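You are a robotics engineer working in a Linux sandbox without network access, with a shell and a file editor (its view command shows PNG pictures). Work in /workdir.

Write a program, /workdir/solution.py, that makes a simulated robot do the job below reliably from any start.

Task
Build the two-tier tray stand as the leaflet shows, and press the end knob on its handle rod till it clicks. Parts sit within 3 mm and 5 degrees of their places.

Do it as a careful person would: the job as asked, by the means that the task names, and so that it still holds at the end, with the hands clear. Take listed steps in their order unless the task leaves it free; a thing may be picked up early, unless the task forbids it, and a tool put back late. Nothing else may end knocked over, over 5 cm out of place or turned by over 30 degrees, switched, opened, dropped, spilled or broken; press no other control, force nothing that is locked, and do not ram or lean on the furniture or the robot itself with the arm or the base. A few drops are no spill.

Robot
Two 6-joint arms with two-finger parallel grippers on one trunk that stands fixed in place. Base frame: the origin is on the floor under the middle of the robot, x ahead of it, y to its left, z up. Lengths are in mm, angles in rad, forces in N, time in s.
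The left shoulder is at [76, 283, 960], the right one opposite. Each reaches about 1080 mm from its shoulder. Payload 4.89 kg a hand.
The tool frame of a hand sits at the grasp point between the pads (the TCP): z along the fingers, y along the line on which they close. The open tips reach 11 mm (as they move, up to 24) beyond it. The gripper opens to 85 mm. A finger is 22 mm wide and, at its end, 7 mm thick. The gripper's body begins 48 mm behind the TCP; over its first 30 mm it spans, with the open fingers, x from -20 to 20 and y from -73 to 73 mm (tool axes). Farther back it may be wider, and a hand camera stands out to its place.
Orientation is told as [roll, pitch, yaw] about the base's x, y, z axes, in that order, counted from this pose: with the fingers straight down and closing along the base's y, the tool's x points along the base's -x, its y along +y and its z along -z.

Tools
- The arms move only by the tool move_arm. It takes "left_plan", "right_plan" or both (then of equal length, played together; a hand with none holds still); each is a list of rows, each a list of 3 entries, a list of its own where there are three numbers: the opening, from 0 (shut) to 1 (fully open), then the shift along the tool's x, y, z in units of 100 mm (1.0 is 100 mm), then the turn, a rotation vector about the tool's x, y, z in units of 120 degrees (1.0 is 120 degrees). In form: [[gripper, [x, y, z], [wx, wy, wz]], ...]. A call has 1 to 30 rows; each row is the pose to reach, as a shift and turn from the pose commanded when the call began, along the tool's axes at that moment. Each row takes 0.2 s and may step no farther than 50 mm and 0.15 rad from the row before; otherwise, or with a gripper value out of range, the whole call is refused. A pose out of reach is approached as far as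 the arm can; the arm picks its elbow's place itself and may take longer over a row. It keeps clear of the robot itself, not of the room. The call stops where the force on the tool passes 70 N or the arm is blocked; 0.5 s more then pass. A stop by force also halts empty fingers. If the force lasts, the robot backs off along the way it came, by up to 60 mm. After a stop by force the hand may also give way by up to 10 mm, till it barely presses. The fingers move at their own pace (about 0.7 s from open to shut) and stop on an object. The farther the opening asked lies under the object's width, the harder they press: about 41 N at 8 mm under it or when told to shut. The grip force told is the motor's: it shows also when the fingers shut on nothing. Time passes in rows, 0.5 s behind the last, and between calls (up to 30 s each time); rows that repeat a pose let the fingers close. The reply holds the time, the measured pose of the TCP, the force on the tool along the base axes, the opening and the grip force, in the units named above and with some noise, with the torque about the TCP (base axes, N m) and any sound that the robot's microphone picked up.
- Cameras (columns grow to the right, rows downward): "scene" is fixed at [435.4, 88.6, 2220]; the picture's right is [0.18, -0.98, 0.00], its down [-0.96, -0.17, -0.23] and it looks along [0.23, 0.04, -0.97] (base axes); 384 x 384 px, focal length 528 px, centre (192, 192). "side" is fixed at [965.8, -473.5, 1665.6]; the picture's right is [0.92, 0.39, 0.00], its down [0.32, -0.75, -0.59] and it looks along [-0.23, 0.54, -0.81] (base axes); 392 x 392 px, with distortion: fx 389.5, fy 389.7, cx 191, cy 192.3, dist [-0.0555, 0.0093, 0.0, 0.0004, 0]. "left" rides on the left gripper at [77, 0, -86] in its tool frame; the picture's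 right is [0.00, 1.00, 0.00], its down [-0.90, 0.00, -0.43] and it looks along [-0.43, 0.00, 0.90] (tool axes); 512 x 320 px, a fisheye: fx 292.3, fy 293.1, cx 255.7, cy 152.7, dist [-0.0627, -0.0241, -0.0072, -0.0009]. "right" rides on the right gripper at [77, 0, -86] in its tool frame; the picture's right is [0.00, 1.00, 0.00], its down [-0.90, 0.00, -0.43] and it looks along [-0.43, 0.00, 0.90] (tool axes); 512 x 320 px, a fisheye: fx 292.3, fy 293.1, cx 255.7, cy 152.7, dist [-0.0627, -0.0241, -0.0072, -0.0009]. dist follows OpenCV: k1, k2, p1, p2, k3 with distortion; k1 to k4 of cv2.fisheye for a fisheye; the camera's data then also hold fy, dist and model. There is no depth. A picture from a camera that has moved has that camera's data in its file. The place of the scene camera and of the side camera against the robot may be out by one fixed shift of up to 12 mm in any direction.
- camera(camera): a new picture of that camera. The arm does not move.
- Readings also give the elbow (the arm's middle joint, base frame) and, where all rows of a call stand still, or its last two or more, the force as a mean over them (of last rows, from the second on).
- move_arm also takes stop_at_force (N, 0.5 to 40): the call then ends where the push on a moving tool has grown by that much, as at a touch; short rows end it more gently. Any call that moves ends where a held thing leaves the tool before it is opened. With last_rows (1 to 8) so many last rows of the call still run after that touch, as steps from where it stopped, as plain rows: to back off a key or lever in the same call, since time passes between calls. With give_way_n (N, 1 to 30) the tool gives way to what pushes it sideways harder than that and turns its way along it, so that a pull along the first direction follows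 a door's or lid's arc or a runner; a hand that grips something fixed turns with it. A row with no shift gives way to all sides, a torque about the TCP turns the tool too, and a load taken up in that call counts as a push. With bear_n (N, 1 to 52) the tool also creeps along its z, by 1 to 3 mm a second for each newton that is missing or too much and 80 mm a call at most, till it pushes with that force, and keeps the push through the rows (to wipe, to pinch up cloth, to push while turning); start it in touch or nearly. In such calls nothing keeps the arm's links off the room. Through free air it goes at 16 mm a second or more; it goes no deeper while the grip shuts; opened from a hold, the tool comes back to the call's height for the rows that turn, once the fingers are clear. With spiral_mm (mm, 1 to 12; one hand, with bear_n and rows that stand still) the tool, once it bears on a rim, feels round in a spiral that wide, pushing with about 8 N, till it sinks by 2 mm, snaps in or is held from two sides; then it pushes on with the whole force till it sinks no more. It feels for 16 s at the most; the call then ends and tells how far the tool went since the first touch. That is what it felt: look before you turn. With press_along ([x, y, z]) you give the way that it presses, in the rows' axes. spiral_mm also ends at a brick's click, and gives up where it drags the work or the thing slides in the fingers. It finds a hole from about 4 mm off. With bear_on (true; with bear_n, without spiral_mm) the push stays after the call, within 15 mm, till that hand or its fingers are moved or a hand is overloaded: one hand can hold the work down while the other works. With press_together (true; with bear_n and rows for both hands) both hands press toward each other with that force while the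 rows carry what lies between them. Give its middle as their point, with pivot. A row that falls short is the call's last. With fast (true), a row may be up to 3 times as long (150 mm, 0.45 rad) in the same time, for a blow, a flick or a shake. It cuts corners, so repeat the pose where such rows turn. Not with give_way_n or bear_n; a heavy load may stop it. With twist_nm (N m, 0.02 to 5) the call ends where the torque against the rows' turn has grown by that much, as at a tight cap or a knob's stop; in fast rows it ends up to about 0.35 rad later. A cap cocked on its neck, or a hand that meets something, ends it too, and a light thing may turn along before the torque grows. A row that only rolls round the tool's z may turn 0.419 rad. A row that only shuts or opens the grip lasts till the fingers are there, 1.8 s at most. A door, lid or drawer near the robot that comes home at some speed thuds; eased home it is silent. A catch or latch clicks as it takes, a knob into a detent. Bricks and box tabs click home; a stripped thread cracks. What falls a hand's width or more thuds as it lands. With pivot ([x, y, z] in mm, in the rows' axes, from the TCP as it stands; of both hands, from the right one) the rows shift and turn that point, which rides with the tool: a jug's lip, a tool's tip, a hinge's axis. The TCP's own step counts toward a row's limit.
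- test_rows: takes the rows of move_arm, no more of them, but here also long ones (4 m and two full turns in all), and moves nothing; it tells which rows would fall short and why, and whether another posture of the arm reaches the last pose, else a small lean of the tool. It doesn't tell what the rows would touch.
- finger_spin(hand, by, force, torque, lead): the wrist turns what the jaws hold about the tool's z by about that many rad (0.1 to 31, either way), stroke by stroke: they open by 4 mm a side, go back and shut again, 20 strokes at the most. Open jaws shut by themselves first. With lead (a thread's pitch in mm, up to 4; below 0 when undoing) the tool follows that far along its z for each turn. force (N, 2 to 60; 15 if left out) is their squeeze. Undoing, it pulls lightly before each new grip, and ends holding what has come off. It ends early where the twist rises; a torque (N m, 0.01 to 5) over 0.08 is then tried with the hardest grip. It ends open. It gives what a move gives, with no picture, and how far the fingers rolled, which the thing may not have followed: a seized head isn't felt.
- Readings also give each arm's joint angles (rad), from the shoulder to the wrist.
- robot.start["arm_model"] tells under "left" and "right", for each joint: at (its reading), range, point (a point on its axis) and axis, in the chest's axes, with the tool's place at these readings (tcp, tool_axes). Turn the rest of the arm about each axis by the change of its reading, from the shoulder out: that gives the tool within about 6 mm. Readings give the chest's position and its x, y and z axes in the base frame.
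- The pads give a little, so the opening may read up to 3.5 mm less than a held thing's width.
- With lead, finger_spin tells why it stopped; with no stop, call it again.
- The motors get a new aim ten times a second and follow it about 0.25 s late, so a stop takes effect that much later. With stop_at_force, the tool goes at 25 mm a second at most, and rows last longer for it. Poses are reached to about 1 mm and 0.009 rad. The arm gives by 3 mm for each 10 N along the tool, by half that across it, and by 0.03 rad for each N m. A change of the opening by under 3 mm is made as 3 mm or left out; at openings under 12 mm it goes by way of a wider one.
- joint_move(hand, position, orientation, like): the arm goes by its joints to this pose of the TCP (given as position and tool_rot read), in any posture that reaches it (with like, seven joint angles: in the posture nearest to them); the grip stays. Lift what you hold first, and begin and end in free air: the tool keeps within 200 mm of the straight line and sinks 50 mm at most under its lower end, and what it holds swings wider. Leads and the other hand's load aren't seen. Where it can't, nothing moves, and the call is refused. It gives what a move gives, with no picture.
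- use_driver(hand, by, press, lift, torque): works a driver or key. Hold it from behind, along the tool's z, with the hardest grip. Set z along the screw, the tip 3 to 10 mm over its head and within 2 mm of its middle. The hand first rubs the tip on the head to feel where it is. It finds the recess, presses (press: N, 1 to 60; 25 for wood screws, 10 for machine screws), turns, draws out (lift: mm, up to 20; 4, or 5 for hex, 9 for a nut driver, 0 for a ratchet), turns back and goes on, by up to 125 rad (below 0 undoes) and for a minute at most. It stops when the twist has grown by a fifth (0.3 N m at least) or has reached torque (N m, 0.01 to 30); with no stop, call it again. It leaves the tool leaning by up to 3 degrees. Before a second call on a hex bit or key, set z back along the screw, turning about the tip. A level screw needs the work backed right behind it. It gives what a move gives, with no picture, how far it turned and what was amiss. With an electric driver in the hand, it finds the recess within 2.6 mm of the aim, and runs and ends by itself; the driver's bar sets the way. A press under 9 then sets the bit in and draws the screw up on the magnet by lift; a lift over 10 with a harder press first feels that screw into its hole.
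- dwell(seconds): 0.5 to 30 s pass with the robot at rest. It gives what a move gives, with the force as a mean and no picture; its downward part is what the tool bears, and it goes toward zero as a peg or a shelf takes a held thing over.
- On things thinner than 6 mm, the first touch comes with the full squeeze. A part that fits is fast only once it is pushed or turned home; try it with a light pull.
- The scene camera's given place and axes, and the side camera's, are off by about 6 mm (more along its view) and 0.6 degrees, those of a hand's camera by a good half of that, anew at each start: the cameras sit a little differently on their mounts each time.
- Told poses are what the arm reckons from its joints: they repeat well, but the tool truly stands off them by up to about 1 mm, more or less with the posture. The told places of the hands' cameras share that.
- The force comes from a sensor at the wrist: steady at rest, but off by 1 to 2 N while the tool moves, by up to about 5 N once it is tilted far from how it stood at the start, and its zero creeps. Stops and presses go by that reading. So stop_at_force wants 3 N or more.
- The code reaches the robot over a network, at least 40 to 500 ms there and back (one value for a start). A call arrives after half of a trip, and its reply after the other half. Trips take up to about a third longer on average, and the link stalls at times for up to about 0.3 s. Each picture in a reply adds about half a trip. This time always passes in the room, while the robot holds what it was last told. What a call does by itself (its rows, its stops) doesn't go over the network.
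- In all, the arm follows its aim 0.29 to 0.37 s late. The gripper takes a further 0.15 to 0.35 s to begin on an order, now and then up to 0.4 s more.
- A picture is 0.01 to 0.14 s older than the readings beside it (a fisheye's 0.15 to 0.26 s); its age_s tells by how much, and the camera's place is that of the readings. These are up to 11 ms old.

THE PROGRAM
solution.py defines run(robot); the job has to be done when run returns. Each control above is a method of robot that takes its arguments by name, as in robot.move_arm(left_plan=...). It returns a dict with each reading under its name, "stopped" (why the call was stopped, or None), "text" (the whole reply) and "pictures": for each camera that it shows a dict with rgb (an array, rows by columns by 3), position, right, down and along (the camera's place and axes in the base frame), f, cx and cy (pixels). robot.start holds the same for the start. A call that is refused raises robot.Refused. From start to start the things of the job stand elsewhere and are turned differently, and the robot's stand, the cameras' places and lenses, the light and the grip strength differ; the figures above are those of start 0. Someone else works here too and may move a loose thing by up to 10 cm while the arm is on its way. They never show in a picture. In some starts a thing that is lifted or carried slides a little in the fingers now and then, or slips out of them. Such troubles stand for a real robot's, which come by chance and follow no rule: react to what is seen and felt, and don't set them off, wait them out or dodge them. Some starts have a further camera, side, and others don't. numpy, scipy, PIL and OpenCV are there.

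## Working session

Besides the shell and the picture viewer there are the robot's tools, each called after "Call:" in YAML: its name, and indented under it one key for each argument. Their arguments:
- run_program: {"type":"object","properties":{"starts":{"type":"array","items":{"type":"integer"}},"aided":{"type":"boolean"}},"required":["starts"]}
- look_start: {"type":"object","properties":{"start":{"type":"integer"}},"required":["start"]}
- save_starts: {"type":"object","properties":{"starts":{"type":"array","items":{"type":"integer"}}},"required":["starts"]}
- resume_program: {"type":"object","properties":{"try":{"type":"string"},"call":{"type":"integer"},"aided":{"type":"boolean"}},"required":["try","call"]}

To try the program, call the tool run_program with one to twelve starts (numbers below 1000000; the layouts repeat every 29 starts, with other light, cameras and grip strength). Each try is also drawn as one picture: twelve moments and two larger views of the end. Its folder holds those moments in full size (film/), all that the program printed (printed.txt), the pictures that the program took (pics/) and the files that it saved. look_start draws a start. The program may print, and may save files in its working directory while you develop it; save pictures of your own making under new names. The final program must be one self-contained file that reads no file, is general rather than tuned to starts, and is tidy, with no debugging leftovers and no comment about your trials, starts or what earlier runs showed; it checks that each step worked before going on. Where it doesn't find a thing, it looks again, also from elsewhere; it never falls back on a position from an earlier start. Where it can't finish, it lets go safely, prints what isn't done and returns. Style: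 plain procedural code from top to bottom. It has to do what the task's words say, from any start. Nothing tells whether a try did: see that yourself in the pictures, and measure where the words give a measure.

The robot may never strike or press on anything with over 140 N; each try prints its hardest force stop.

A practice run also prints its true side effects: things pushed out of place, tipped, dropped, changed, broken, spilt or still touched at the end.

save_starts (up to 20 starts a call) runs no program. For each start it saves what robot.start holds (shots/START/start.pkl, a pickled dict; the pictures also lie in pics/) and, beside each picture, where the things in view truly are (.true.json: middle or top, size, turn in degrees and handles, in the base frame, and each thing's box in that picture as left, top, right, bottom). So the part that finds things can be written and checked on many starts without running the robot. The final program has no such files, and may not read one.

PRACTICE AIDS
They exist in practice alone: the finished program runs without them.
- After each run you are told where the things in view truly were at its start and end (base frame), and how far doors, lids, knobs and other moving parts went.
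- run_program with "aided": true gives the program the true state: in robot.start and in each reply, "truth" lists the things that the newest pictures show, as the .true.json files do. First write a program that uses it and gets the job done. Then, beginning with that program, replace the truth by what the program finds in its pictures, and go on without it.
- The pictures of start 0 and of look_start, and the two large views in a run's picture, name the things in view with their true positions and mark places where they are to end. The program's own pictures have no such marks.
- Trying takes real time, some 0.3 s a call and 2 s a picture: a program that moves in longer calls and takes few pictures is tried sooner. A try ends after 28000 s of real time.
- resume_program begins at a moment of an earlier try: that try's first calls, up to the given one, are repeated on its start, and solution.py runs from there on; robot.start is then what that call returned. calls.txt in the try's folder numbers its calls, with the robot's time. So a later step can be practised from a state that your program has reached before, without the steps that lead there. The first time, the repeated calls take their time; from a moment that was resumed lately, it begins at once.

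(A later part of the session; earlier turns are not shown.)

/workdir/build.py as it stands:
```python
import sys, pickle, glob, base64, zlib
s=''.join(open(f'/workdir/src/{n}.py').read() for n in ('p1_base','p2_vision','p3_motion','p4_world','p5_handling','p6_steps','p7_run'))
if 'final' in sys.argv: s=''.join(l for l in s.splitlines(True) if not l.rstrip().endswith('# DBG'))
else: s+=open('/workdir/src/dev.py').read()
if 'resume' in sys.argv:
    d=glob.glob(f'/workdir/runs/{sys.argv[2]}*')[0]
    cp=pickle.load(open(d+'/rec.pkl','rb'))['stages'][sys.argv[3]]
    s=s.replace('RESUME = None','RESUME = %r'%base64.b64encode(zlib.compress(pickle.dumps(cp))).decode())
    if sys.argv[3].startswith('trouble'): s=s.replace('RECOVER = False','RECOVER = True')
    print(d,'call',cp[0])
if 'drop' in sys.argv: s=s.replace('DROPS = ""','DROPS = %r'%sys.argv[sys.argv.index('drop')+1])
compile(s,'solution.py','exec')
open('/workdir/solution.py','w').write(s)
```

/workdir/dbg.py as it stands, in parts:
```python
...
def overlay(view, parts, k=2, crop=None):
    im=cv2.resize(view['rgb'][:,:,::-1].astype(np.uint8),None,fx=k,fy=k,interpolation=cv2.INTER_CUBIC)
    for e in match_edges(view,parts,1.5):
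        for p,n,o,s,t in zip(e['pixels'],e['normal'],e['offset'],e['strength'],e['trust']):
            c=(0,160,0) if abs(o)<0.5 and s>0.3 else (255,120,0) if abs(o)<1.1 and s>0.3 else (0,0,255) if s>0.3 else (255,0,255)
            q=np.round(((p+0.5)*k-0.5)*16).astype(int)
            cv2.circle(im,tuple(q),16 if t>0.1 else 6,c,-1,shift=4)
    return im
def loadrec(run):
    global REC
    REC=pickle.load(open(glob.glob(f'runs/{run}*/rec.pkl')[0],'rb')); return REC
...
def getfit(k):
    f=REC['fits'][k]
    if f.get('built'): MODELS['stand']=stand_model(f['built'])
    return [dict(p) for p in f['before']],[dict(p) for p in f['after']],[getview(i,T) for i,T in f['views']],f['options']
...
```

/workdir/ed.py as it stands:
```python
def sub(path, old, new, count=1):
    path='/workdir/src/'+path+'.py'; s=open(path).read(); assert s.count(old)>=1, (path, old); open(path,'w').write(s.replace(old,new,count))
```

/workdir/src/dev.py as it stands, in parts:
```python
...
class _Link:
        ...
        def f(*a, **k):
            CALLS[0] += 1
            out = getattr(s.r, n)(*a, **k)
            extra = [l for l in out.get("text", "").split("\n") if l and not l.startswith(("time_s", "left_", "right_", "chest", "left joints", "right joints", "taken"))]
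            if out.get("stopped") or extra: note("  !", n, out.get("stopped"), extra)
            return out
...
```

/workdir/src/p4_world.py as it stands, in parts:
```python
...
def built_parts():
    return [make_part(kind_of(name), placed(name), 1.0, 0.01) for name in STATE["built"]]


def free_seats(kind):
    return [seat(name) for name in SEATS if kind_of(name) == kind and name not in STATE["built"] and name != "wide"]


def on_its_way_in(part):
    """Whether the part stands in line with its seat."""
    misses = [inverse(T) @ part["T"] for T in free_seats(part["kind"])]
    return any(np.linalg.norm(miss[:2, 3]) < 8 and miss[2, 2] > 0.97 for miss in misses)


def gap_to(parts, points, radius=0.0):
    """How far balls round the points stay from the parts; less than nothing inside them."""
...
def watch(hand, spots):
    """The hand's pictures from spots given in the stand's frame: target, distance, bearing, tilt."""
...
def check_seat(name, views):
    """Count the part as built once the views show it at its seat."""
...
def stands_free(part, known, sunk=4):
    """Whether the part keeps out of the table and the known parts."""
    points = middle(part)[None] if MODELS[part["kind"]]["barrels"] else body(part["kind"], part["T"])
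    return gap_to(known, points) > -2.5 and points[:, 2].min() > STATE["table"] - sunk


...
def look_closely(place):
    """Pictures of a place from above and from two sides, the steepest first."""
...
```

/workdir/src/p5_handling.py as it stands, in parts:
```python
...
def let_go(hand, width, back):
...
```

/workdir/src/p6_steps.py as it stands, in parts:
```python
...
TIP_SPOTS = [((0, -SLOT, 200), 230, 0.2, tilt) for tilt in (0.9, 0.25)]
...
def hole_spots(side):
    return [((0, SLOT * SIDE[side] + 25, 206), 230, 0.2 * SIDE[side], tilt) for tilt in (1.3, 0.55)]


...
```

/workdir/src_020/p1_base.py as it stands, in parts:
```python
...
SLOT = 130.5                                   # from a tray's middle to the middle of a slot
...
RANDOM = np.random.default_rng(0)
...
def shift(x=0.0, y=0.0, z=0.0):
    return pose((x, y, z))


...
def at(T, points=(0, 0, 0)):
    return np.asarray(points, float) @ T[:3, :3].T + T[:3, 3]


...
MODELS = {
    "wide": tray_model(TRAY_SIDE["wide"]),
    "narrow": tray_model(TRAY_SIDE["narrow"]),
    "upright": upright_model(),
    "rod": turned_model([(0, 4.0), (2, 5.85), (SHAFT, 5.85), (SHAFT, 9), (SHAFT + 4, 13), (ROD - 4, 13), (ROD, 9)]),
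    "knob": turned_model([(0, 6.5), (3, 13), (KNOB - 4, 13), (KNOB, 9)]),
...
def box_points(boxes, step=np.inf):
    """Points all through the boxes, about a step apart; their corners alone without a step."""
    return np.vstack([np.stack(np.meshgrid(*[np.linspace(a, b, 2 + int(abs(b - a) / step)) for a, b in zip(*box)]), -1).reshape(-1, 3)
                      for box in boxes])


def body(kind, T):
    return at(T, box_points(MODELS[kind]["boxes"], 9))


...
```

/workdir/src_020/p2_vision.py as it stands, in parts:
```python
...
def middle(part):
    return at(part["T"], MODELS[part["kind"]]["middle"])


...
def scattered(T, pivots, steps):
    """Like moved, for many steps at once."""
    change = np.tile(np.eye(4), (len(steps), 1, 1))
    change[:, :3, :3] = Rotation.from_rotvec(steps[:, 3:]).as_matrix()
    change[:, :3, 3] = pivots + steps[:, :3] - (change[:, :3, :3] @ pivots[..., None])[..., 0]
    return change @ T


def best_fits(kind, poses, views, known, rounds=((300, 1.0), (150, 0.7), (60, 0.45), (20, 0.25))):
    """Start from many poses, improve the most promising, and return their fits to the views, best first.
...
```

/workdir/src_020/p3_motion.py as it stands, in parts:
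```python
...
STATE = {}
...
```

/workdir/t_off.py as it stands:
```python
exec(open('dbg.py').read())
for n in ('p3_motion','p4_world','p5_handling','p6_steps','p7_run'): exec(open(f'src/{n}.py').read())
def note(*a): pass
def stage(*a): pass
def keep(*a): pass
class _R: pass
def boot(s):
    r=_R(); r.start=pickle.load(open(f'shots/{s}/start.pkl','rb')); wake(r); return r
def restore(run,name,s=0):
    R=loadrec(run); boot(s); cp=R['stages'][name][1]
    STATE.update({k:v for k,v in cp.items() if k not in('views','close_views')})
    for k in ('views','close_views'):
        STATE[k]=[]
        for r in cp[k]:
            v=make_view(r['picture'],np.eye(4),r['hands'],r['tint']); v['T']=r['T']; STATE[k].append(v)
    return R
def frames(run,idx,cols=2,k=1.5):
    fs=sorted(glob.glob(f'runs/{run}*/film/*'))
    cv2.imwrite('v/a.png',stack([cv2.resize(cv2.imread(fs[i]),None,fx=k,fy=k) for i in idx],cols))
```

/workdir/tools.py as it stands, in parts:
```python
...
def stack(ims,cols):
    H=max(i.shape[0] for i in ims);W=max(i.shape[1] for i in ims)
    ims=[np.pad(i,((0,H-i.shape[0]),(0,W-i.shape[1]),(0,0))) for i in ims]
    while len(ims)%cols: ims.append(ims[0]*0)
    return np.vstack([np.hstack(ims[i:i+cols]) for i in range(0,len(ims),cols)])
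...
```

```bash
cd /workdir && grep -E "TROUBLE|MOVED|BLOCKED|TEST DROP|located|make way|put down|seated (rod|knob)" runs/026*/log.txt | grep -vE "located (wide|upright|rod|narrow).* 0\.[0-9]+$XX" | cut -c10-170 | head -90
```

```text
start41/log.txt:82/f46 TEST DROP upright left [871.05, 210.19, 891.11] [0.0, 0.0, 1.0]
start41/log.txt:90/f61 TROUBLE left upright the part is far off its way 
start41/log.txt:220/f124 TEST DROP rod left [871.9, 374.27, 945.37] [0.01, 1.0, -0.0]
start41/log.txt:223/f124 TROUBLE rod the part slipped out of the left hand 
start41/log.txt:310/f156 seated rod [0.47, 0.78, 0.76] [0.0046, -0.0047, -0.0014]
start41/log.txt:317/f170 located knob [848.9, -392.23, 752.34] [-0.01, 0.01, 1.0] [1.0, -0.0, 0.01] 0.73
start41/log.txt:355/f178 seated knob [0.57, -0.09, -0.29] [-0.0013, -0.0023, 0.0003]
start42/log.txt:168/f92 TEST DROP narrow left [831.37, 152.85, 1002.07] [0.0, 0.01, 1.0]
start42/log.txt:171/f92 TROUBLE narrow the part slipped out of the left hand 
start42/log.txt:220/f172 TROUBLE narrow no narrow is to be seen 
start42/log.txt:251/f209 TROUBLE narrow no narrow is to be seen 
start42/log.txt:282/f245 TROUBLE narrow no narrow is to be seen 
start42/log.txt:313/f280 TROUBLE narrow no narrow is to be seen 
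start42/log.txt:344/f314 TROUBLE narrow no narrow is to be seen 
start43/log.txt:175/f96 TEST DROP rod left [817.98, 374.74, 945.22] [-0.1, 0.99, -0.0]
start43/log.txt:178/f96 TROUBLE rod the part slipped out of the left hand 
start43/log.txt:271/f134 seated rod [0.76, 1.05, 2.83] [0.0015, 0.0014, -0.0003]
start43/log.txt:278/f148 located knob [797.03, -135.41, 752.99] [-0.01, -0.01, 1.0] [1.0, 0.0, 0.01] 0.74
start43/log.txt:319/f156 seated knob [0.53, -0.77, -0.15] [-0.0008, -0.0018, 0.0011]
start44/log.txt:140/f90 TEST DROP narrow left [764.37, 509.08, 798.2] [0.0, -0.01, 1.0]
start44/log.txt:143/f90 TROUBLE narrow the part slipped out of the left hand 
start44/log.txt:169/f99 TROUBLE narrow the part slipped out of the left hand 
start44/log.txt:292/f145 TROUBLE rod the parts are not where they should be 
start44/log.txt:307/f150 seated rod [-0.03, 0.71, 0.84] [0.0051, -0.0035, -0.0]
start44/log.txt:313/f164 located knob [778.73, 10.1, 750.44] [-0.0, 0.01, 1.0] [1.0, 0.0, 0.0] 0.73
start44/log.txt:358/f174 seated knob [-0.33, 0.45, -2.37] [-0.0017, -0.006, 0.0004]
start45/log.txt:44/f35 TEST DROP upright right [859.44, 117.58, 855.66] [0.72, 0.6, 0.34]
start45/log.txt:47/f35 TROUBLE left upright the part slipped out of the right hand 
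start45/log.txt:299/f134 seated rod [0.06, 0.7, 1.46] [0.0013, -0.0018, -0.0017]
start45/log.txt:306/f148 located knob [699.4, -209.6, 752.11] [-0.01, -0.01, 1.0] [1.0, -0.0, 0.01] 0.82
start45/log.txt:320/f152 TEST DROP knob right [734.94, -181.04, 793.98] [-0.43, -0.08, 0.9]
start45/log.txt:323/f152 TROUBLE knob the part slipped out of the right hand 
start45/log.txt:350/f288 located knob [712.61, -273.83, 753.56] [0.89, -0.46, 0.0] [-0.0, -0.0, -1.0] 0.78
start45/log.txt:385/f296 seated knob [-0.63, -0.42, -1.21] [-0.0007, -0.0021, -0.0001]
start46/log.txt:87/f78 TEST DROP upright right [876.15, -219.73, 846.13] [0.98, 0.19, 0.01]
start46/log.txt:90/f78 TROUBLE right upright the part slipped out of the right hand 
start46/log.txt:169/f119 TEST DROP narrow left [911.64, 454.03, 811.84] [-0.0, -0.01, 1.0]
start46/log.txt:172/f119 TROUBLE narrow the part slipped out of the left hand 
start46/log.txt:299/f166 seated rod [0.21, 0.98, 1.0] [0.0022, -0.0015, 0.0015]
start46/log.txt:306/f180 located knob [673.53, 36.82, 751.25] [-0.01, 0.0, 1.0] [1.0, 0.0, 0.01] 0.82
start46/log.txt:322/f184 TEST DROP knob right [712.23, 14.74, 794.04] [-0.45, -0.06, 0.89]
start46/log.txt:325/f184 TROUBLE knob the part slipped out of the right hand 
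start46/log.txt:354/f315 located knob [692.91, -50.43, 751.86] [-0.0, 0.0, -1.0] [-1.0, 0.0, 0.0] 0.86
start46/log.txt:379/f319 put down knob [690.0, -52.0, 753.03] [-0.0, -1.0, 0.0]
start46/log.txt:395/f543 located knob [686.69, -50.59, 754.75] [0.02, -1.0, -0.06] [-1.0, -0.02, -0.01] 0.75
start46/log.txt:430/f551 seated knob [-0.2, -0.39, -0.18] [-0.0019, -0.0038, -0.0003]
start47/log.txt:37/f32 MOVED?
start47/log.txt:70/f41 TEST DROP upright right [880.25, -299.57, 822.98] [0.91, -0.42, -0.0]
start47/log.txt:73/f41 TROUBLE left upright the part slipped out of the right hand 
start47/log.txt:225/f108 TEST DROP rod left [670.25, 139.52, 825.97] [0.01, 1.0, 0.01]
start47/log.txt:228/f108 TROUBLE rod the part slipped out of the left hand 
start47/log.txt:316/f135 seated rod [0.03, 0.89, 1.05] [0.0013, -0.0004, -0.0005]
start47/log.txt:323/f149 located knob [946.48, -167.47, 753.25] [-0.01, -0.0, 1.0] [1.0, 0.0, 0.01] 0.80
start47/log.txt:361/f157 seated knob [0.37, -0.67, -0.76] [-0.0012, -0.0021, 0.0004]
start48/log.txt:37/f31 MOVED?
start48/log.txt:163/f95 TEST DROP narrow left [829.17, 272.3, 1001.23] [-0.01, -0.01, 1.0]
start48/log.txt:166/f95 TROUBLE narrow the part slipped out of the left hand 
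start48/log.txt:240/f155 MOVED?
start48/log.txt:249/f164 MOVED?
start48/log.txt:282/f188 TROUBLE rod no rod is to be seen 
start48/log.txt:319/f207 TROUBLE rod no rod is to be seen 
start48/log.txt:356/f228 TROUBLE rod no rod is to be seen 
start48/log.txt:393/f249 TROUBLE rod no rod is to be seen 
start48/log.txt:430/f265 TROUBLE rod no rod is to be seen 
start48/log.txt:467/f286 TROUBLE rod no rod is to be seen 
```

View /workdir/runs/026_start42/film.png

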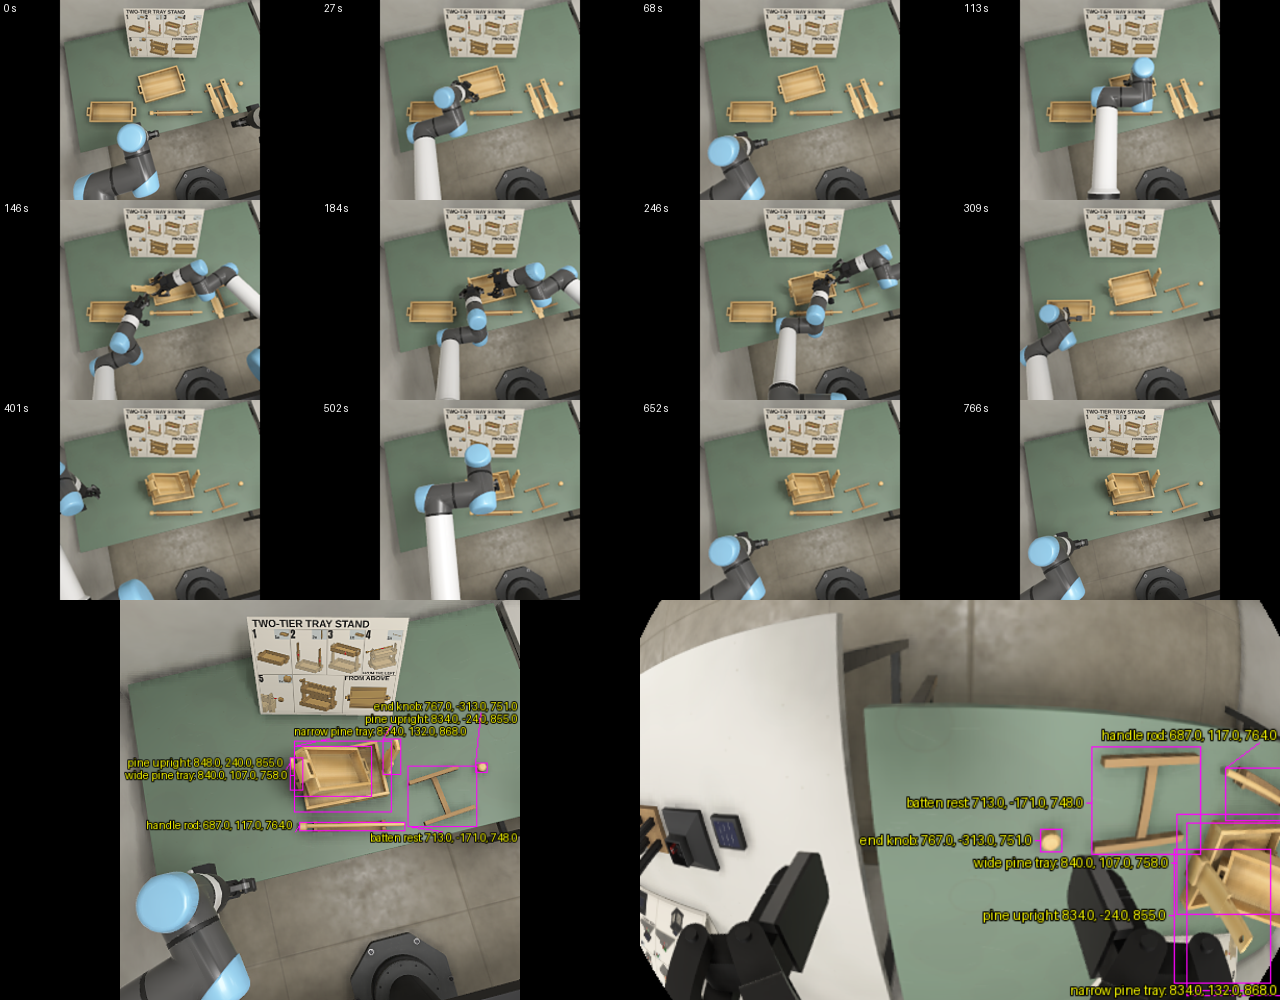

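View /workdir/runs/026_start48/film.png

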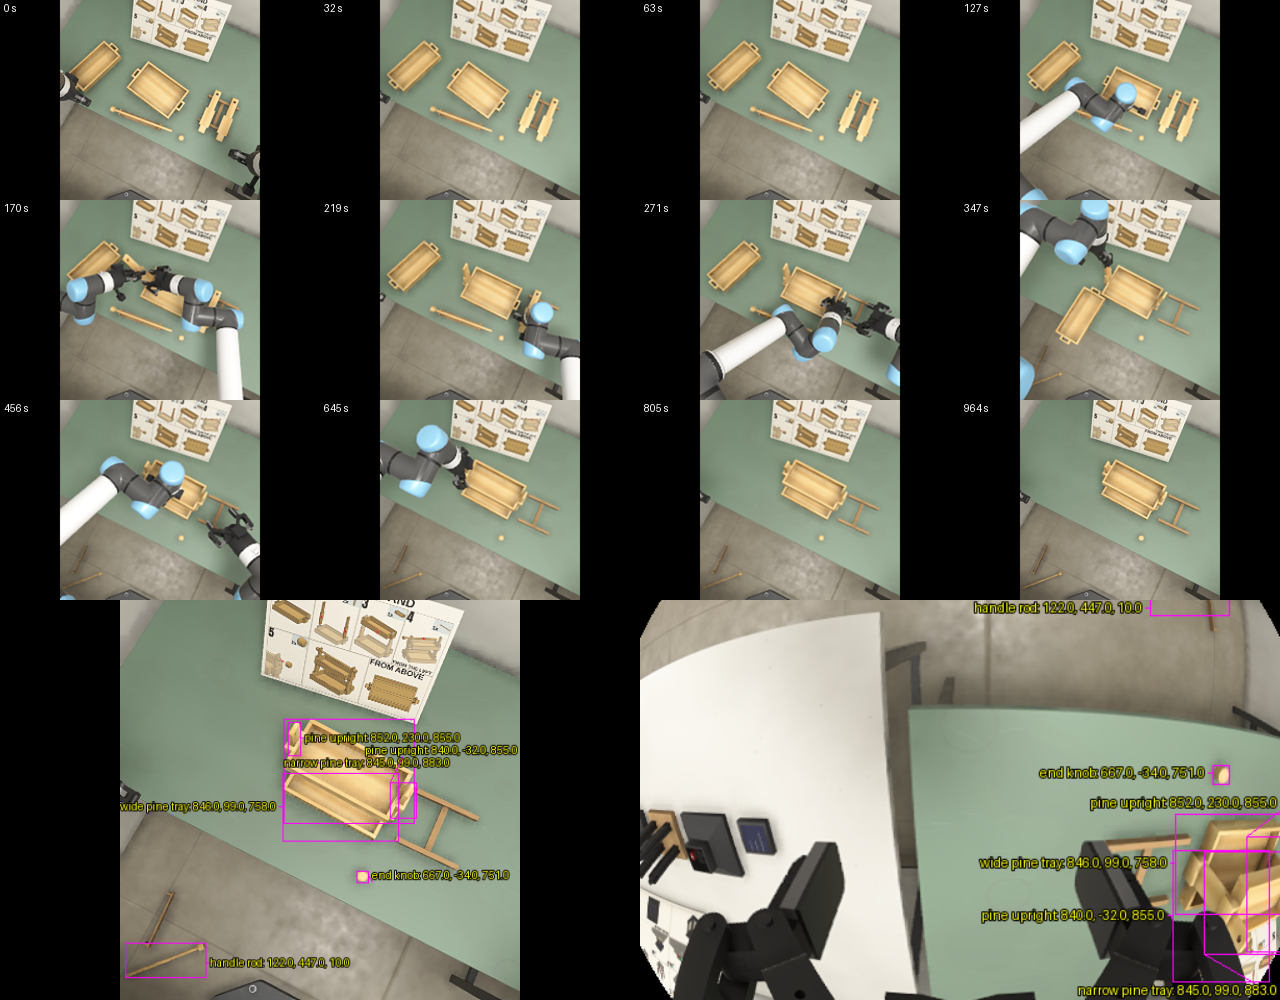

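```bash
cd /workdir && sed -n '/^163\//,/^250\//p' runs/026_start48/log.txt | grep -vE "tried|candidate|measured|parts " | cut -c1-190 | head -50; sed -n '/^171\//,/^200\//p' runs/026_start42/log.txt | cut -c1-120 | head -24
```

```text
163/f95 TEST DROP narrow left [829.17, 272.3, 1001.23] [-0.01, -0.01, 1.0]
165/f95   ! move_arm None (heard: thud, thud, thud)
166/f95 TROUBLE narrow the part slipped out of the left hand 
166/f95 === stage trouble narrow 0 t 307.70
177/f100 === stage fetch narrow t 326.70
203/f134 located narrow [636.49, 264.69, 756.33] [-0.0, -0.0, 1.0] [0.07, 1.0, 0.0] 0.88
203/f134   grasp 5.93 (left [632.77, 209.26, 773.18] [0.0, 0.0, -1.0] [-1.0, 0.07, -0.0] 25.00)
205/f135   again narrow [637.43, 265.26, 757.46] 0.98 312.26
207/f136   again narrow [637.46, 265.63, 756.89] 0.98 224.01
207/f137   again narrow [637.66, 265.49, 757.19] 0.99 535.36
211/f137 gripped narrow 8.80 [-0.1, 0.8, 1.1] [0.48, -0.06, 0.51]
213/f138   in hand left narrow change [0.0, -0.4, 0.47] [-0.003, 0.0004, 0.0001] 0.95 133.20
213/f138   carry at 1018.91 0
214/f138 === stage insert narrow t 425.30
215/f139   hold unclear 0.71 137.40
215/f148   in hand left narrow change [4.39, 1.28, 3.54] [-0.0012, 0.0011, 0.0] 0.90 139.97
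221/f150   in hand left narrow change [-2.05, -0.34, -1.6] [0.0045, -0.0015, -0.0031] 0.85 609.17
221/f150   line up [0.81, 2.86, -6.49] [-0.0047, -0.0041, 0.0002]
223/f150   settled [0.41, 0.26, 0.41] [-0.0047, -0.0041, 0.0002]
228/f152   in hand left narrow change [0.28, -0.15, 0.23] [-0.0002, -0.0004, 0.0001] 0.85 715.75
228/f152   line up [-0.13, 0.47, 0.4] [-0.0043, -0.0039, -0.0007]
229/f152   settled [-0.03, 0.37, 0.4] [-0.0043, -0.0039, -0.0007]
230/f152   push left 16 went [0.0, 0.5, -16.2] [-0.2, 0.3, -1.2] None
231/f152   push left 93.30 went [0.0, 0.1, -91.3] [-0.9, 0.9, 3.0] None
237/f154 seated narrow [0.18, -0.21, 1.12] [-0.0013, -0.012, -0.0001]
237/f154 === stage fetch rod t 462.30
237/f154 located rod [658.8, 170.63, 759.09] [-0.11, 0.99, -0.0] [0.0, -0.0, -1.0] 0.91
237/f154   grasp 0.00 (left [643.49, 314.82, 773.82] [0.0, -0.0, -1.0] [-0.11, 0.99, -0.0] 42)
240/f155   again rod [658.8, 170.63, 759.09] 0.00 160.66
240/f155 MOVED?
247/f163 located rod [650.45, 248.93, 758.39] [-0.11, 0.99, 0.0] [-0.0, 0.0, -1.0] 0.66
247/f163   grasp 0.00 (left [635.13, 393.11, 773.2] [-0.0, 0.0, -1.0] [-0.11, 0.99, 0.0] 42)
249/f164   again rod [650.45, 248.93, 758.39] 0.00 161.66
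249/f164 MOVED?
282/f188 TROUBLE rod no rod is to be seen 
282/f188 === stage trouble rod 0 t 561.40
293/f193 === stage fetch rod t 588.90
319/f207 TROUBLE rod no rod is to be seen 
319/f207 === stage trouble rod 1 t 636.00
330/f212 === stage fetch rod t 663.00
356/f228 TROUBLE rod no rod is to be seen 
356/f228 === stage trouble rod 2 t 713.30
367/f233 === stage fetch rod t 741.10
393/f249 TROUBLE rod no rod is to be seen 
393/f249 === stage trouble rod 3 t 789.00
404/f254 === stage fetch rod t 818.40
430/f265 TROUBLE rod no rod is to be seen 
430/f265 === stage trouble rod 4 t 868.30
441/f270 === stage fetch rod t 897.00
467/f286 TROUBLE rod no rod is to be seen 
171/f92 TROUBLE narrow the part slipped out of the left hand 
171/f92 === stage trouble narrow 0 t 320.20
182/f94   tried stand [837.4, 97.43, 756.14] [0.0, -0.0, 1.0] 0.61 1376.82
182/f95   tried stand [837.4, 97.47, 756.19] [0.0, -0.0, 1.0] 0.61 1377.10
182/f96   tried stand [972.0, -7.89, 734.22] [-0.49, 0.18, 0.85] 0.26 1107.26
182/f97   tried stand [963.94, -5.25, 739.09] [-0.48, 0.19, 0.86] 0.25 1125.92
182/f98   tried stand [891.83, 40.05, 747.1] [-0.1, 0.2, 0.98] 0.22 1382.08
182/f99   tried stand [970.3, -7.96, 733.02] [-0.52, 0.18, 0.83] 0.25 1118.96
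182/f100   measured [837.34, 96.96, 738.59] -0.12 ((0.61 1377.15))
182/f101   measured [837.34, 96.82, 738.59] -0.13 ((0.61 1377.43))
182/f102     parts wide:(0.62 752 [0.0034, 0.0081, -0.0095]) left upright:(0.22 239 [-0.0799, -0.0848, 0.0045]) right up
182/f103   measured [837.46, 97.67, 738.99] -0.13 ((0.69 689.72) (0.17 1151.60))
182/f104   measured [837.21, 97.21, 738.99] -0.18 ((0.69 695.33) (0.22 1063.21))
182/f104 === stage fetch narrow t 342.20
188/f105   tried narrow [828.39, 95.09, 879.11] [0.46, -0.58, 0.67] 0.38 810.52
188/f106   tried narrow [821.29, 104.97, 903.48] [0.5, -0.45, 0.74] 0.33 926.13
188/f107   tried narrow [821.04, 99.97, 899.46] [0.51, -0.47, 0.72] 0.36 881.81
188/f108   tried narrow [827.33, 101.62, 886.66] [0.47, -0.44, 0.76] 0.36 862.47
188/f109   tried narrow [828.49, 99.72, 878.24] [0.42, -0.49, 0.76] 0.35 826.78
188/f110   tried narrow [822.89, 99.13, 896.7] [0.49, -0.42, 0.76] 0.35 877.65
188/f111   tried narrow [840.43, 102.83, 865.79] [0.57, -0.6, 0.56] 0.27 797.24
188/f112   tried narrow [828.68, 100.35, 879.74] [0.45, -0.53, 0.72] 0.39 820.41
194/f113   tried narrow [987.94, 77.0, 745.91] [0.43, -0.48, 0.76] 0.20 658.67
194/f114   tried narrow [986.32, 76.43, 750.59] [0.45, -0.46, 0.77] 0.21 671.51
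```

```bash
cd /workdir && rm -f v/a.png; python3 - <<'E'
exec(open('/workdir/t_off.py').read())
R=loadrec('026_start42')
ims=[]
for k in (101,112):
    b,a,vs,o=getfit(k)
    for v in vs: ims.append(overlay(v,a))
cv2.imwrite('v/a.png',cv2.resize(stack(ims,3),None,fx=0.55,fy=0.55,interpolation=cv2.INTER_AREA))
for i,v in enumerate(R['views']):
    if 171<v['call']<190 and v.get('truth'):
        print(i,v['call'],[(t['name'],t.get('middle'),t.get('turn')) for t in v['truth'] if 'tray' in t['name']] if isinstance(v['truth'],list) else v['truth']); break
E
```

```text
50 177 [('wide pine tray', None, None), ('narrow pine tray', None, None)]
```

View /workdir/v/a.png

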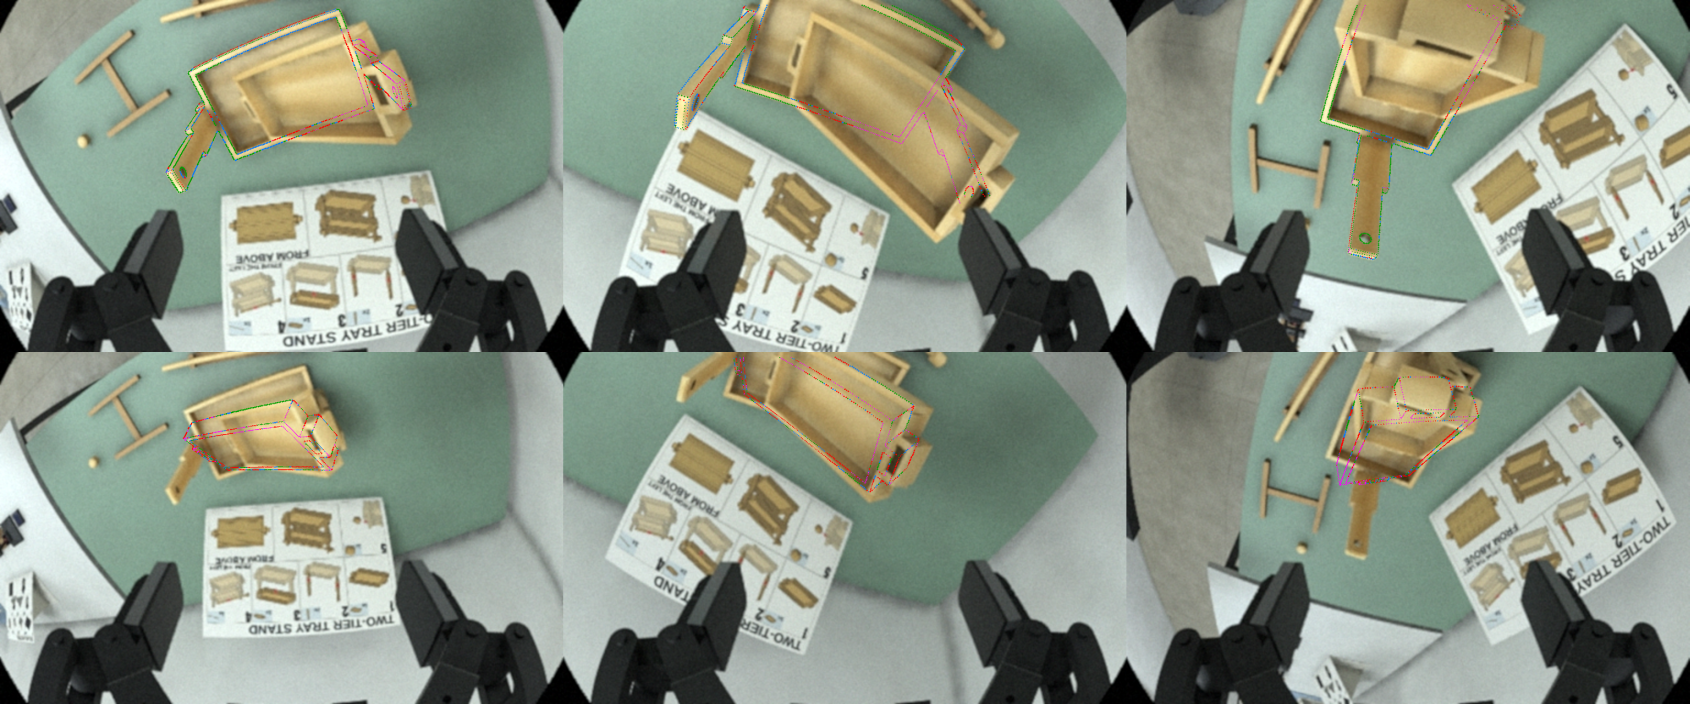

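```bash
cd /workdir && python3 - <<'E'
from ed import sub
sub('p4_world','''def bore_shows(knob, views):''','''def sunk(kind, T, count):
    """Poses round T in which the part has come down with one end and leans on the stand with the other."""
    poses = scattered(T, at(T, MODELS[kind]["middle"]), RANDOM.uniform(-1, 1, (count, 6)) * (70, 120, 0, 1.15, 0.35, 0.45))
    lowest = (poses[:, 2, :3] @ box_points(MODELS[kind]["boxes"]).T).min(1)
    poses[:, 2, 3] = STATE["table"] + RANDOM.uniform(0, 25, count) - lowest
    return poses


def bore_shows(knob, views):''')
sub('p4_world','''        poses = [lead["T"]] + [T @ shift(z=z) for T in free_seats(kind) for z in range(0, 300, 5)]
        for part in filter(convincing, best_fits(kind, np.array(poses), look_closely(place), built_parts())):
            if on_its_way_in(part) or (kind != "knob" and stands_free(part, built_parts())):
                return part
''','''        views = look_closely(place)
        caught = np.array([lead["T"]] + [T @ shift(z=z) for T in free_seats(kind) for z in range(0, 300, 5)])
        for poses in [caught] + [sunk(kind, lead["T"], 300000) for _ in range(2 * (kind == "narrow"))]:
            for part in filter(convincing, best_fits(kind, poses, views, built_parts())):
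                if on_its_way_in(part) or (kind != "knob" and stands_free(part, built_parts())):
                    return part
''')
sub('p4_world','def stands_free(part, known, sunk=4):','def stands_free(part, known, below=4):')
sub('p4_world','STATE["table"] - sunk','STATE["table"] - below')
E
python3 - <<'E'
exec(open('/workdir/t_off.py').read())
R=restore('026_start42','trouble narrow 0',13)
b,a,vs,o=getfit(112)
STATE['stand']=R['fits'][101]['after'][0]['T']
lead=STATE['leads']['narrow'][0]; print(middle(lead))
for i in range(4):
    t=time.time(); f=best_fits('narrow',sunk('narrow',lead['T'],300000),vs,built_parts())
    print(round(time.time()-t,1),[(middle(p).round(),p['T'][:3,2].round(2),round(p['score'],2),round(gap_to(built_parts(),body('narrow',p['T'])),1)) for p in f[:2]])
for i,v in enumerate(R['views']):
    if 171<v['call']<260 and v.get('truth'):
        print(v['call'],[[t[k] for k in t if k not in('name','box','size','handles')][:2] for t in v['truth'] if 'wide' in t['name']])
E
```

```text
[ 831.259  152.775 1002.329]
6.2 [(array([832., 130., 868.]), array([ 0.05, -0.78,  0.63]), np.float64(0.78), np.float64(-3.5)), (array([832., 130., 868.]), array([ 0.05, -0.78,  0.63]), np.float64(0.78), np.float64(-3.4))]
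6.7 [(array([832., 130., 868.]), array([ 0.05, -0.78,  0.63]), np.float64(0.78), np.float64(-3.4)), (array([832., 130., 868.]), array([ 0.05, -0.78,  0.63]), np.float64(0.78), np.float64(-3.4))]
6.6 [(array([832., 130., 868.]), array([ 0.05, -0.78,  0.63]), np.float64(0.79), np.float64(-3.5)), (array([831., 130., 868.]), array([ 0.05, -0.78,  0.63]), np.float64(0.79), np.float64(-3.4))]
6.1 [(array([832., 131., 868.]), array([ 0.04, -0.78,  0.63]), np.float64(0.79), np.float64(-3.7)), (array([832., 131., 868.]), array([ 0.05, -0.78,  0.63]), np.float64(0.78), np.float64(-3.8))]
177 [[[838.0, 98.0, 758.0], 90.0]]
179 [[[838.0, 98.0, 758.0], 90.0]]
181 [[[838.0, 98.0, 758.0], 90.0]]
184 [[[838.0, 98.0, 758.0], 90.0]]
186 [[[838.0, 98.0, 758.0], 90.0]]
188 [[[838.0, 98.0, 758.0], 90.0]]
190 [[[838.0, 98.0, 758.0], 90.0]]
192 [[[838.0, 98.0, 758.0], 90.0]]
194 [[[838.0, 98.0, 758.0], 90.0]]
196 [[[840.0, 107.0, 758.0], 87.0]]
198 [[[840.0, 107.0, 758.0], 87.0]]
200 [[[840.0, 107.0, 758.0], 87.0]]
202 [[[840.0, 107.0, 758.0], 87.0]]
204 [[[840.0, 107.0, 758.0], 87.0]]
206 [[[840.0, 107.0, 758.0], 87.0]]
209 [[[840.0, 107.0, 758.0], 87.0]]
211 [[[840.0, 107.0, 758.0], 87.0]]
213 [[[840.0, 107.0, 758.0], 87.0]]
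216 [[[840.0, 107.0, 758.0], 87.0]]
218 [[[840.0, 107.0, 758.0], 87.0]]
220 [[[840.0, 107.0, 758.0], 87.0]]
226 [[[840.0, 107.0, 758.0], 87.0]]
228 [[[840.0, 107.0, 758.0], 87.0]]
230 [[[840.0, 107.0, 758.0], 87.0]]
233 [[[840.0, 107.0, 758.0], 87.0]]
235 [[[840.0, 107.0, 758.0], 87.0]]
237 [[[840.0, 107.0, 758.0], 87.0]]
240 [[[840.0, 107.0, 758.0], 87.0]]
242 [[[840.0, 107.0, 758.0], 87.0]]
244 [[[840.0, 107.0, 758.0], 87.0]]
247 [[[840.0, 107.0, 758.0], 87.0]]
249 [[[840.0, 107.0, 758.0], 87.0]]
251 [[[840.0, 107.0, 758.0], 87.0]]
257 [[[840.0, 107.0, 758.0], 87.0]]
259 [[[840.0, 107.0, 758.0], 87.0]]
```

```bash
cd /workdir && python3 - <<'E'
from ed import sub
sub('p4_world','''    return gap_to(known, points) > -2.5 and''','''    return gap_to(known, points + 5 * Z) > -2.5 and''')
sub('p4_world','''    place[2] = STATE["table"] + 13
''','''    place[2] = STATE["table"] + (110 if kind == "narrow" else 13)
''')
sub('p4_world','''        for poses in [caught] + [sunk(kind, lead["T"], 300000) for _ in range(2 * (kind == "narrow"))]:
''','''        for poses in [caught, sunk(kind, lead["T"], 300000)] if kind == "narrow" else [caught]:
''')
E
sed -n '/^270\//,/^307\//p' runs/026_start44/log.txt | grep -vE "tried|candidate" | cut -c1-230 | tail -22; python3 build.py resume 026_start42 "trouble narrow 0"
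```

```text
/workdir/runs/026_start42 call 171
```

Call:
resume_program:
  try: "026_start42"
  call: 171
  aided: true

```text
start 42: the program ran to its end; ended at 716 s after 207 calls; force stops 0; side effects: none; picture: runs/027_start42/film.png
truly, at the start (base frame, mm): wide pine tray middle [877.0, 158.0, 758.0], turned 93.0 degrees; narrow pine tray middle [782.0, 484.0, 758.0], turned -104.0 degrees; pine upright middle [703.0, -126.0, 761.0], turned -175.0 degrees; pine upright middle [710.0, -216.0, 761.0], turned -175.0 degrees; handle rod middle [687.0, 117.0, 764.0], turned 167.0 degrees; end knob middle [767.0, -313.0, 751.0], turned -12.0 degrees; batten rest middle [713.0, -171.0, 748.0], turned -85.0 degrees; rod rest middle [688.0, 124.0, 752.0], turned -103.0 degrees
truly, at the end (base frame, mm): wide pine tray middle [838.0, 97.0, 758.0], turned 90.0 degrees; narrow pine tray middle [837.0, 97.0, 883.0], turned -90.0 degrees; pine upright middle [838.0, -34.0, 855.0], turned -90.0 degrees; pine upright middle [837.0, 228.0, 855.0], turned -90.0 degrees; handle rod middle [838.0, 102.0, 945.0], turned 0.0 degrees; end knob middle [839.0, -52.0, 945.0], turned -180.0 degrees; batten rest middle [713.0, -171.0, 748.0], turned -85.0 degrees
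```

```bash
cd /workdir && grep -B16 -A8 "TROUBLE rod" runs/026_start44/log.txt | cut -c1-230; echo; grep -B9 -A12 "TROUBLE left" runs/026_start41/log.txt | grep -v tried | cut -c1-200
```

```text
264/f139   in hand left rod change [-1.12, 0.22, -0.49] [-0.0004, 0.0015, 0.0021] 0.80 436.96
264/f139   line up [1.78, -2.1, 1.86] [-0.0061, -0.0005, 0.006]
271/f139   settled [0.07, -0.57, 1.37] [-0.0071, -0.0006, -0.002]
276/f140   measured [838.58, 167.18, 739.74] 0.60 ((0.84 1274.27) (0.80 439.24))
276/f141     parts wide:(0.91 205 [0.0002, 0.0062, -0.0046]) left upright:(0.81 184 [0.06, 0.47, 0.01]) right upright:(0.76 174 [0.01, -0.26, -0.02]) narrow:(0.83 712 [-0.07, -0.5, 0.07])
276/f141   in hand left rod change [-0.05, -0.28, 0.04] [0.0005, 0.0017, 0.0001] 0.81 440.20
276/f141   line up [-0.38, -0.21, 1.27] [-0.007, -0.0006, -0.0026]
278/f141   settled [0.33, 0.5, 0.17] [0.0, -0.0015, 0.0024]
279/f141   push left 21 went [-0.2, -21.1, -0.3] [0.0, 0.4, -1.3] None
284/f142   measured [838.57, 166.52, 739.9] 0.58 ((0.81 1352.59) (0.83 408.21))
284/f143     parts wide:(0.94 221 [0.0016, 0.0111, -0.0049]) left upright:(0.80 206 [0.64, 0.69, 0.01]) right upright:(0.71 160 [-0.04, -1.7, -0.0]) narrow:(0.85 762 [-0.12, -0.56, 0.03])
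284/f143   in hand left rod change [-1.01, 0.26, 0.02] [-0.0005, 0.0011, 0.0003] 0.81 407.50
284/f143 threaded right 14.77 [0.17, -7.36, 201.45]
285/f143   push left 9.23 went [-0.4, -9.1, 0.2] [-0.1, 0.0, -0.9] None
292/f144   measured [838.73, 166.41, 739.91] 0.47 ((0.77 1281.81) (0.65 374.31))
292/f145   measured [838.85, 166.56, 739.95] 0.46 ((0.77 1281.81) (0.65 374.20))
292/f145 TROUBLE rod the parts are not where they should be 
292/f145 === stage trouble rod 0 t 591.80
307/f147   measured [838.89, 169.01, 738.83] 0.43 ((0.85 1910.01))
307/f148     parts wide:(0.84 344 [-0.0006, 0.0036, -0.0005]) left upright:(0.72 163 [0.33, 1.01, 0.02]) right upright:(0.69 225 [0.28, -0.12, -0.02]) narrow:(0.91 1172 [-0.24, -0.31, 0.02])
307/f149   measured [838.83, 168.77, 738.89] 0.41 ((0.87 1839.75) (0.80 588.57))
307/f150     parts wide:(0.84 344 [-0.0, 0.0037, -0.0004]) left upright:(0.76 150 [0.25, 1.02, 0.01]) right upright:(0.73 204 [0.29, -0.1, -0.01]) narrow:(0.93 1138 [-0.22, -0.3, 0.02])
307/f150 seated rod [-0.03, 0.71, 0.84] [0.0051, -0.0035, -0.0]
307/f150 === stage fetch knob t 623.90
313/f152   tried knob [778.73, 10.1, 750.44] [-0.0, 0.0, 1.0] 0.73 99.94 0.83

90/f59   in hand left upright change [33.99, 0.91, 35.46] [0.0032, -0.002, 0.0072] 0.76 222.28
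90/f60   measured [870.02, 79.54, 740.03] -0.45 ((0.96 364.70) (0.74 221.48))
90/f61     parts wide:(0.96 364 [-0.0, 0.0, 0.0007])
90/f61   in hand left upright change [0.51, -0.78, -0.07] [-0.0017, 0.0019, -0.003] 0.75 221.48
90/f61   line up [-0.36, -0.78, 45.01] [-0.0019, -0.0012, 0.0018]
90/f61 TROUBLE left upright the part is far off its way 
90/f61 === stage trouble left upright 0 t 168.60
95/f61   push left 50 went [0.2, -0.6, 49.8] [1.5, -0.7, -3.5] None
95/f61   carry at 959.40 0
103/f63   measured [869.85, 78.4, 740.58] -0.46 ((0.96 850.78))
103/f64     parts wide:(0.96 850 [-0.0, -0.0, 0.002])
103/f64 === stage fetch left upright t 201.40
103/f64 === stage insert left upright t 201.40
103/f64   carry at 976.99 0
107/f65   measured [870.0, 78.7, 740.52] -0.45 ((0.98 321.58) (0.65 244.36))
107/f66     parts wide:(0.98 321 [0.0001, 0.0004, 0.002])
107/f67   hold unclear 0.63 241.98
```

```bash
cd /workdir && python3 - <<'E'
from ed import sub
sub('p6_steps','''TIP_SPOTS = [((0, -SLOT, 200), 230, 0.2, tilt) for tilt in (0.9, 0.25)]


def hole(side):''','''def hole(side):''')
sub('p6_steps','''    let_go("left", 44, 70)
    check_seat(name, watch("right", TIP_SPOTS))''','''    let_go("left", 44, 70)
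    check_seat(name, watch("right", hole_spots("right")))''')
sub('p6_steps','''watch("right", TIP_SPOTS))''','''watch("right", [((0, -SLOT, 200), 230, 0.2, tilt) for tilt in (0.9, 0.25)]))''')
E
cp -r src src_027; python3 build.py
```

```text
(no output)
```

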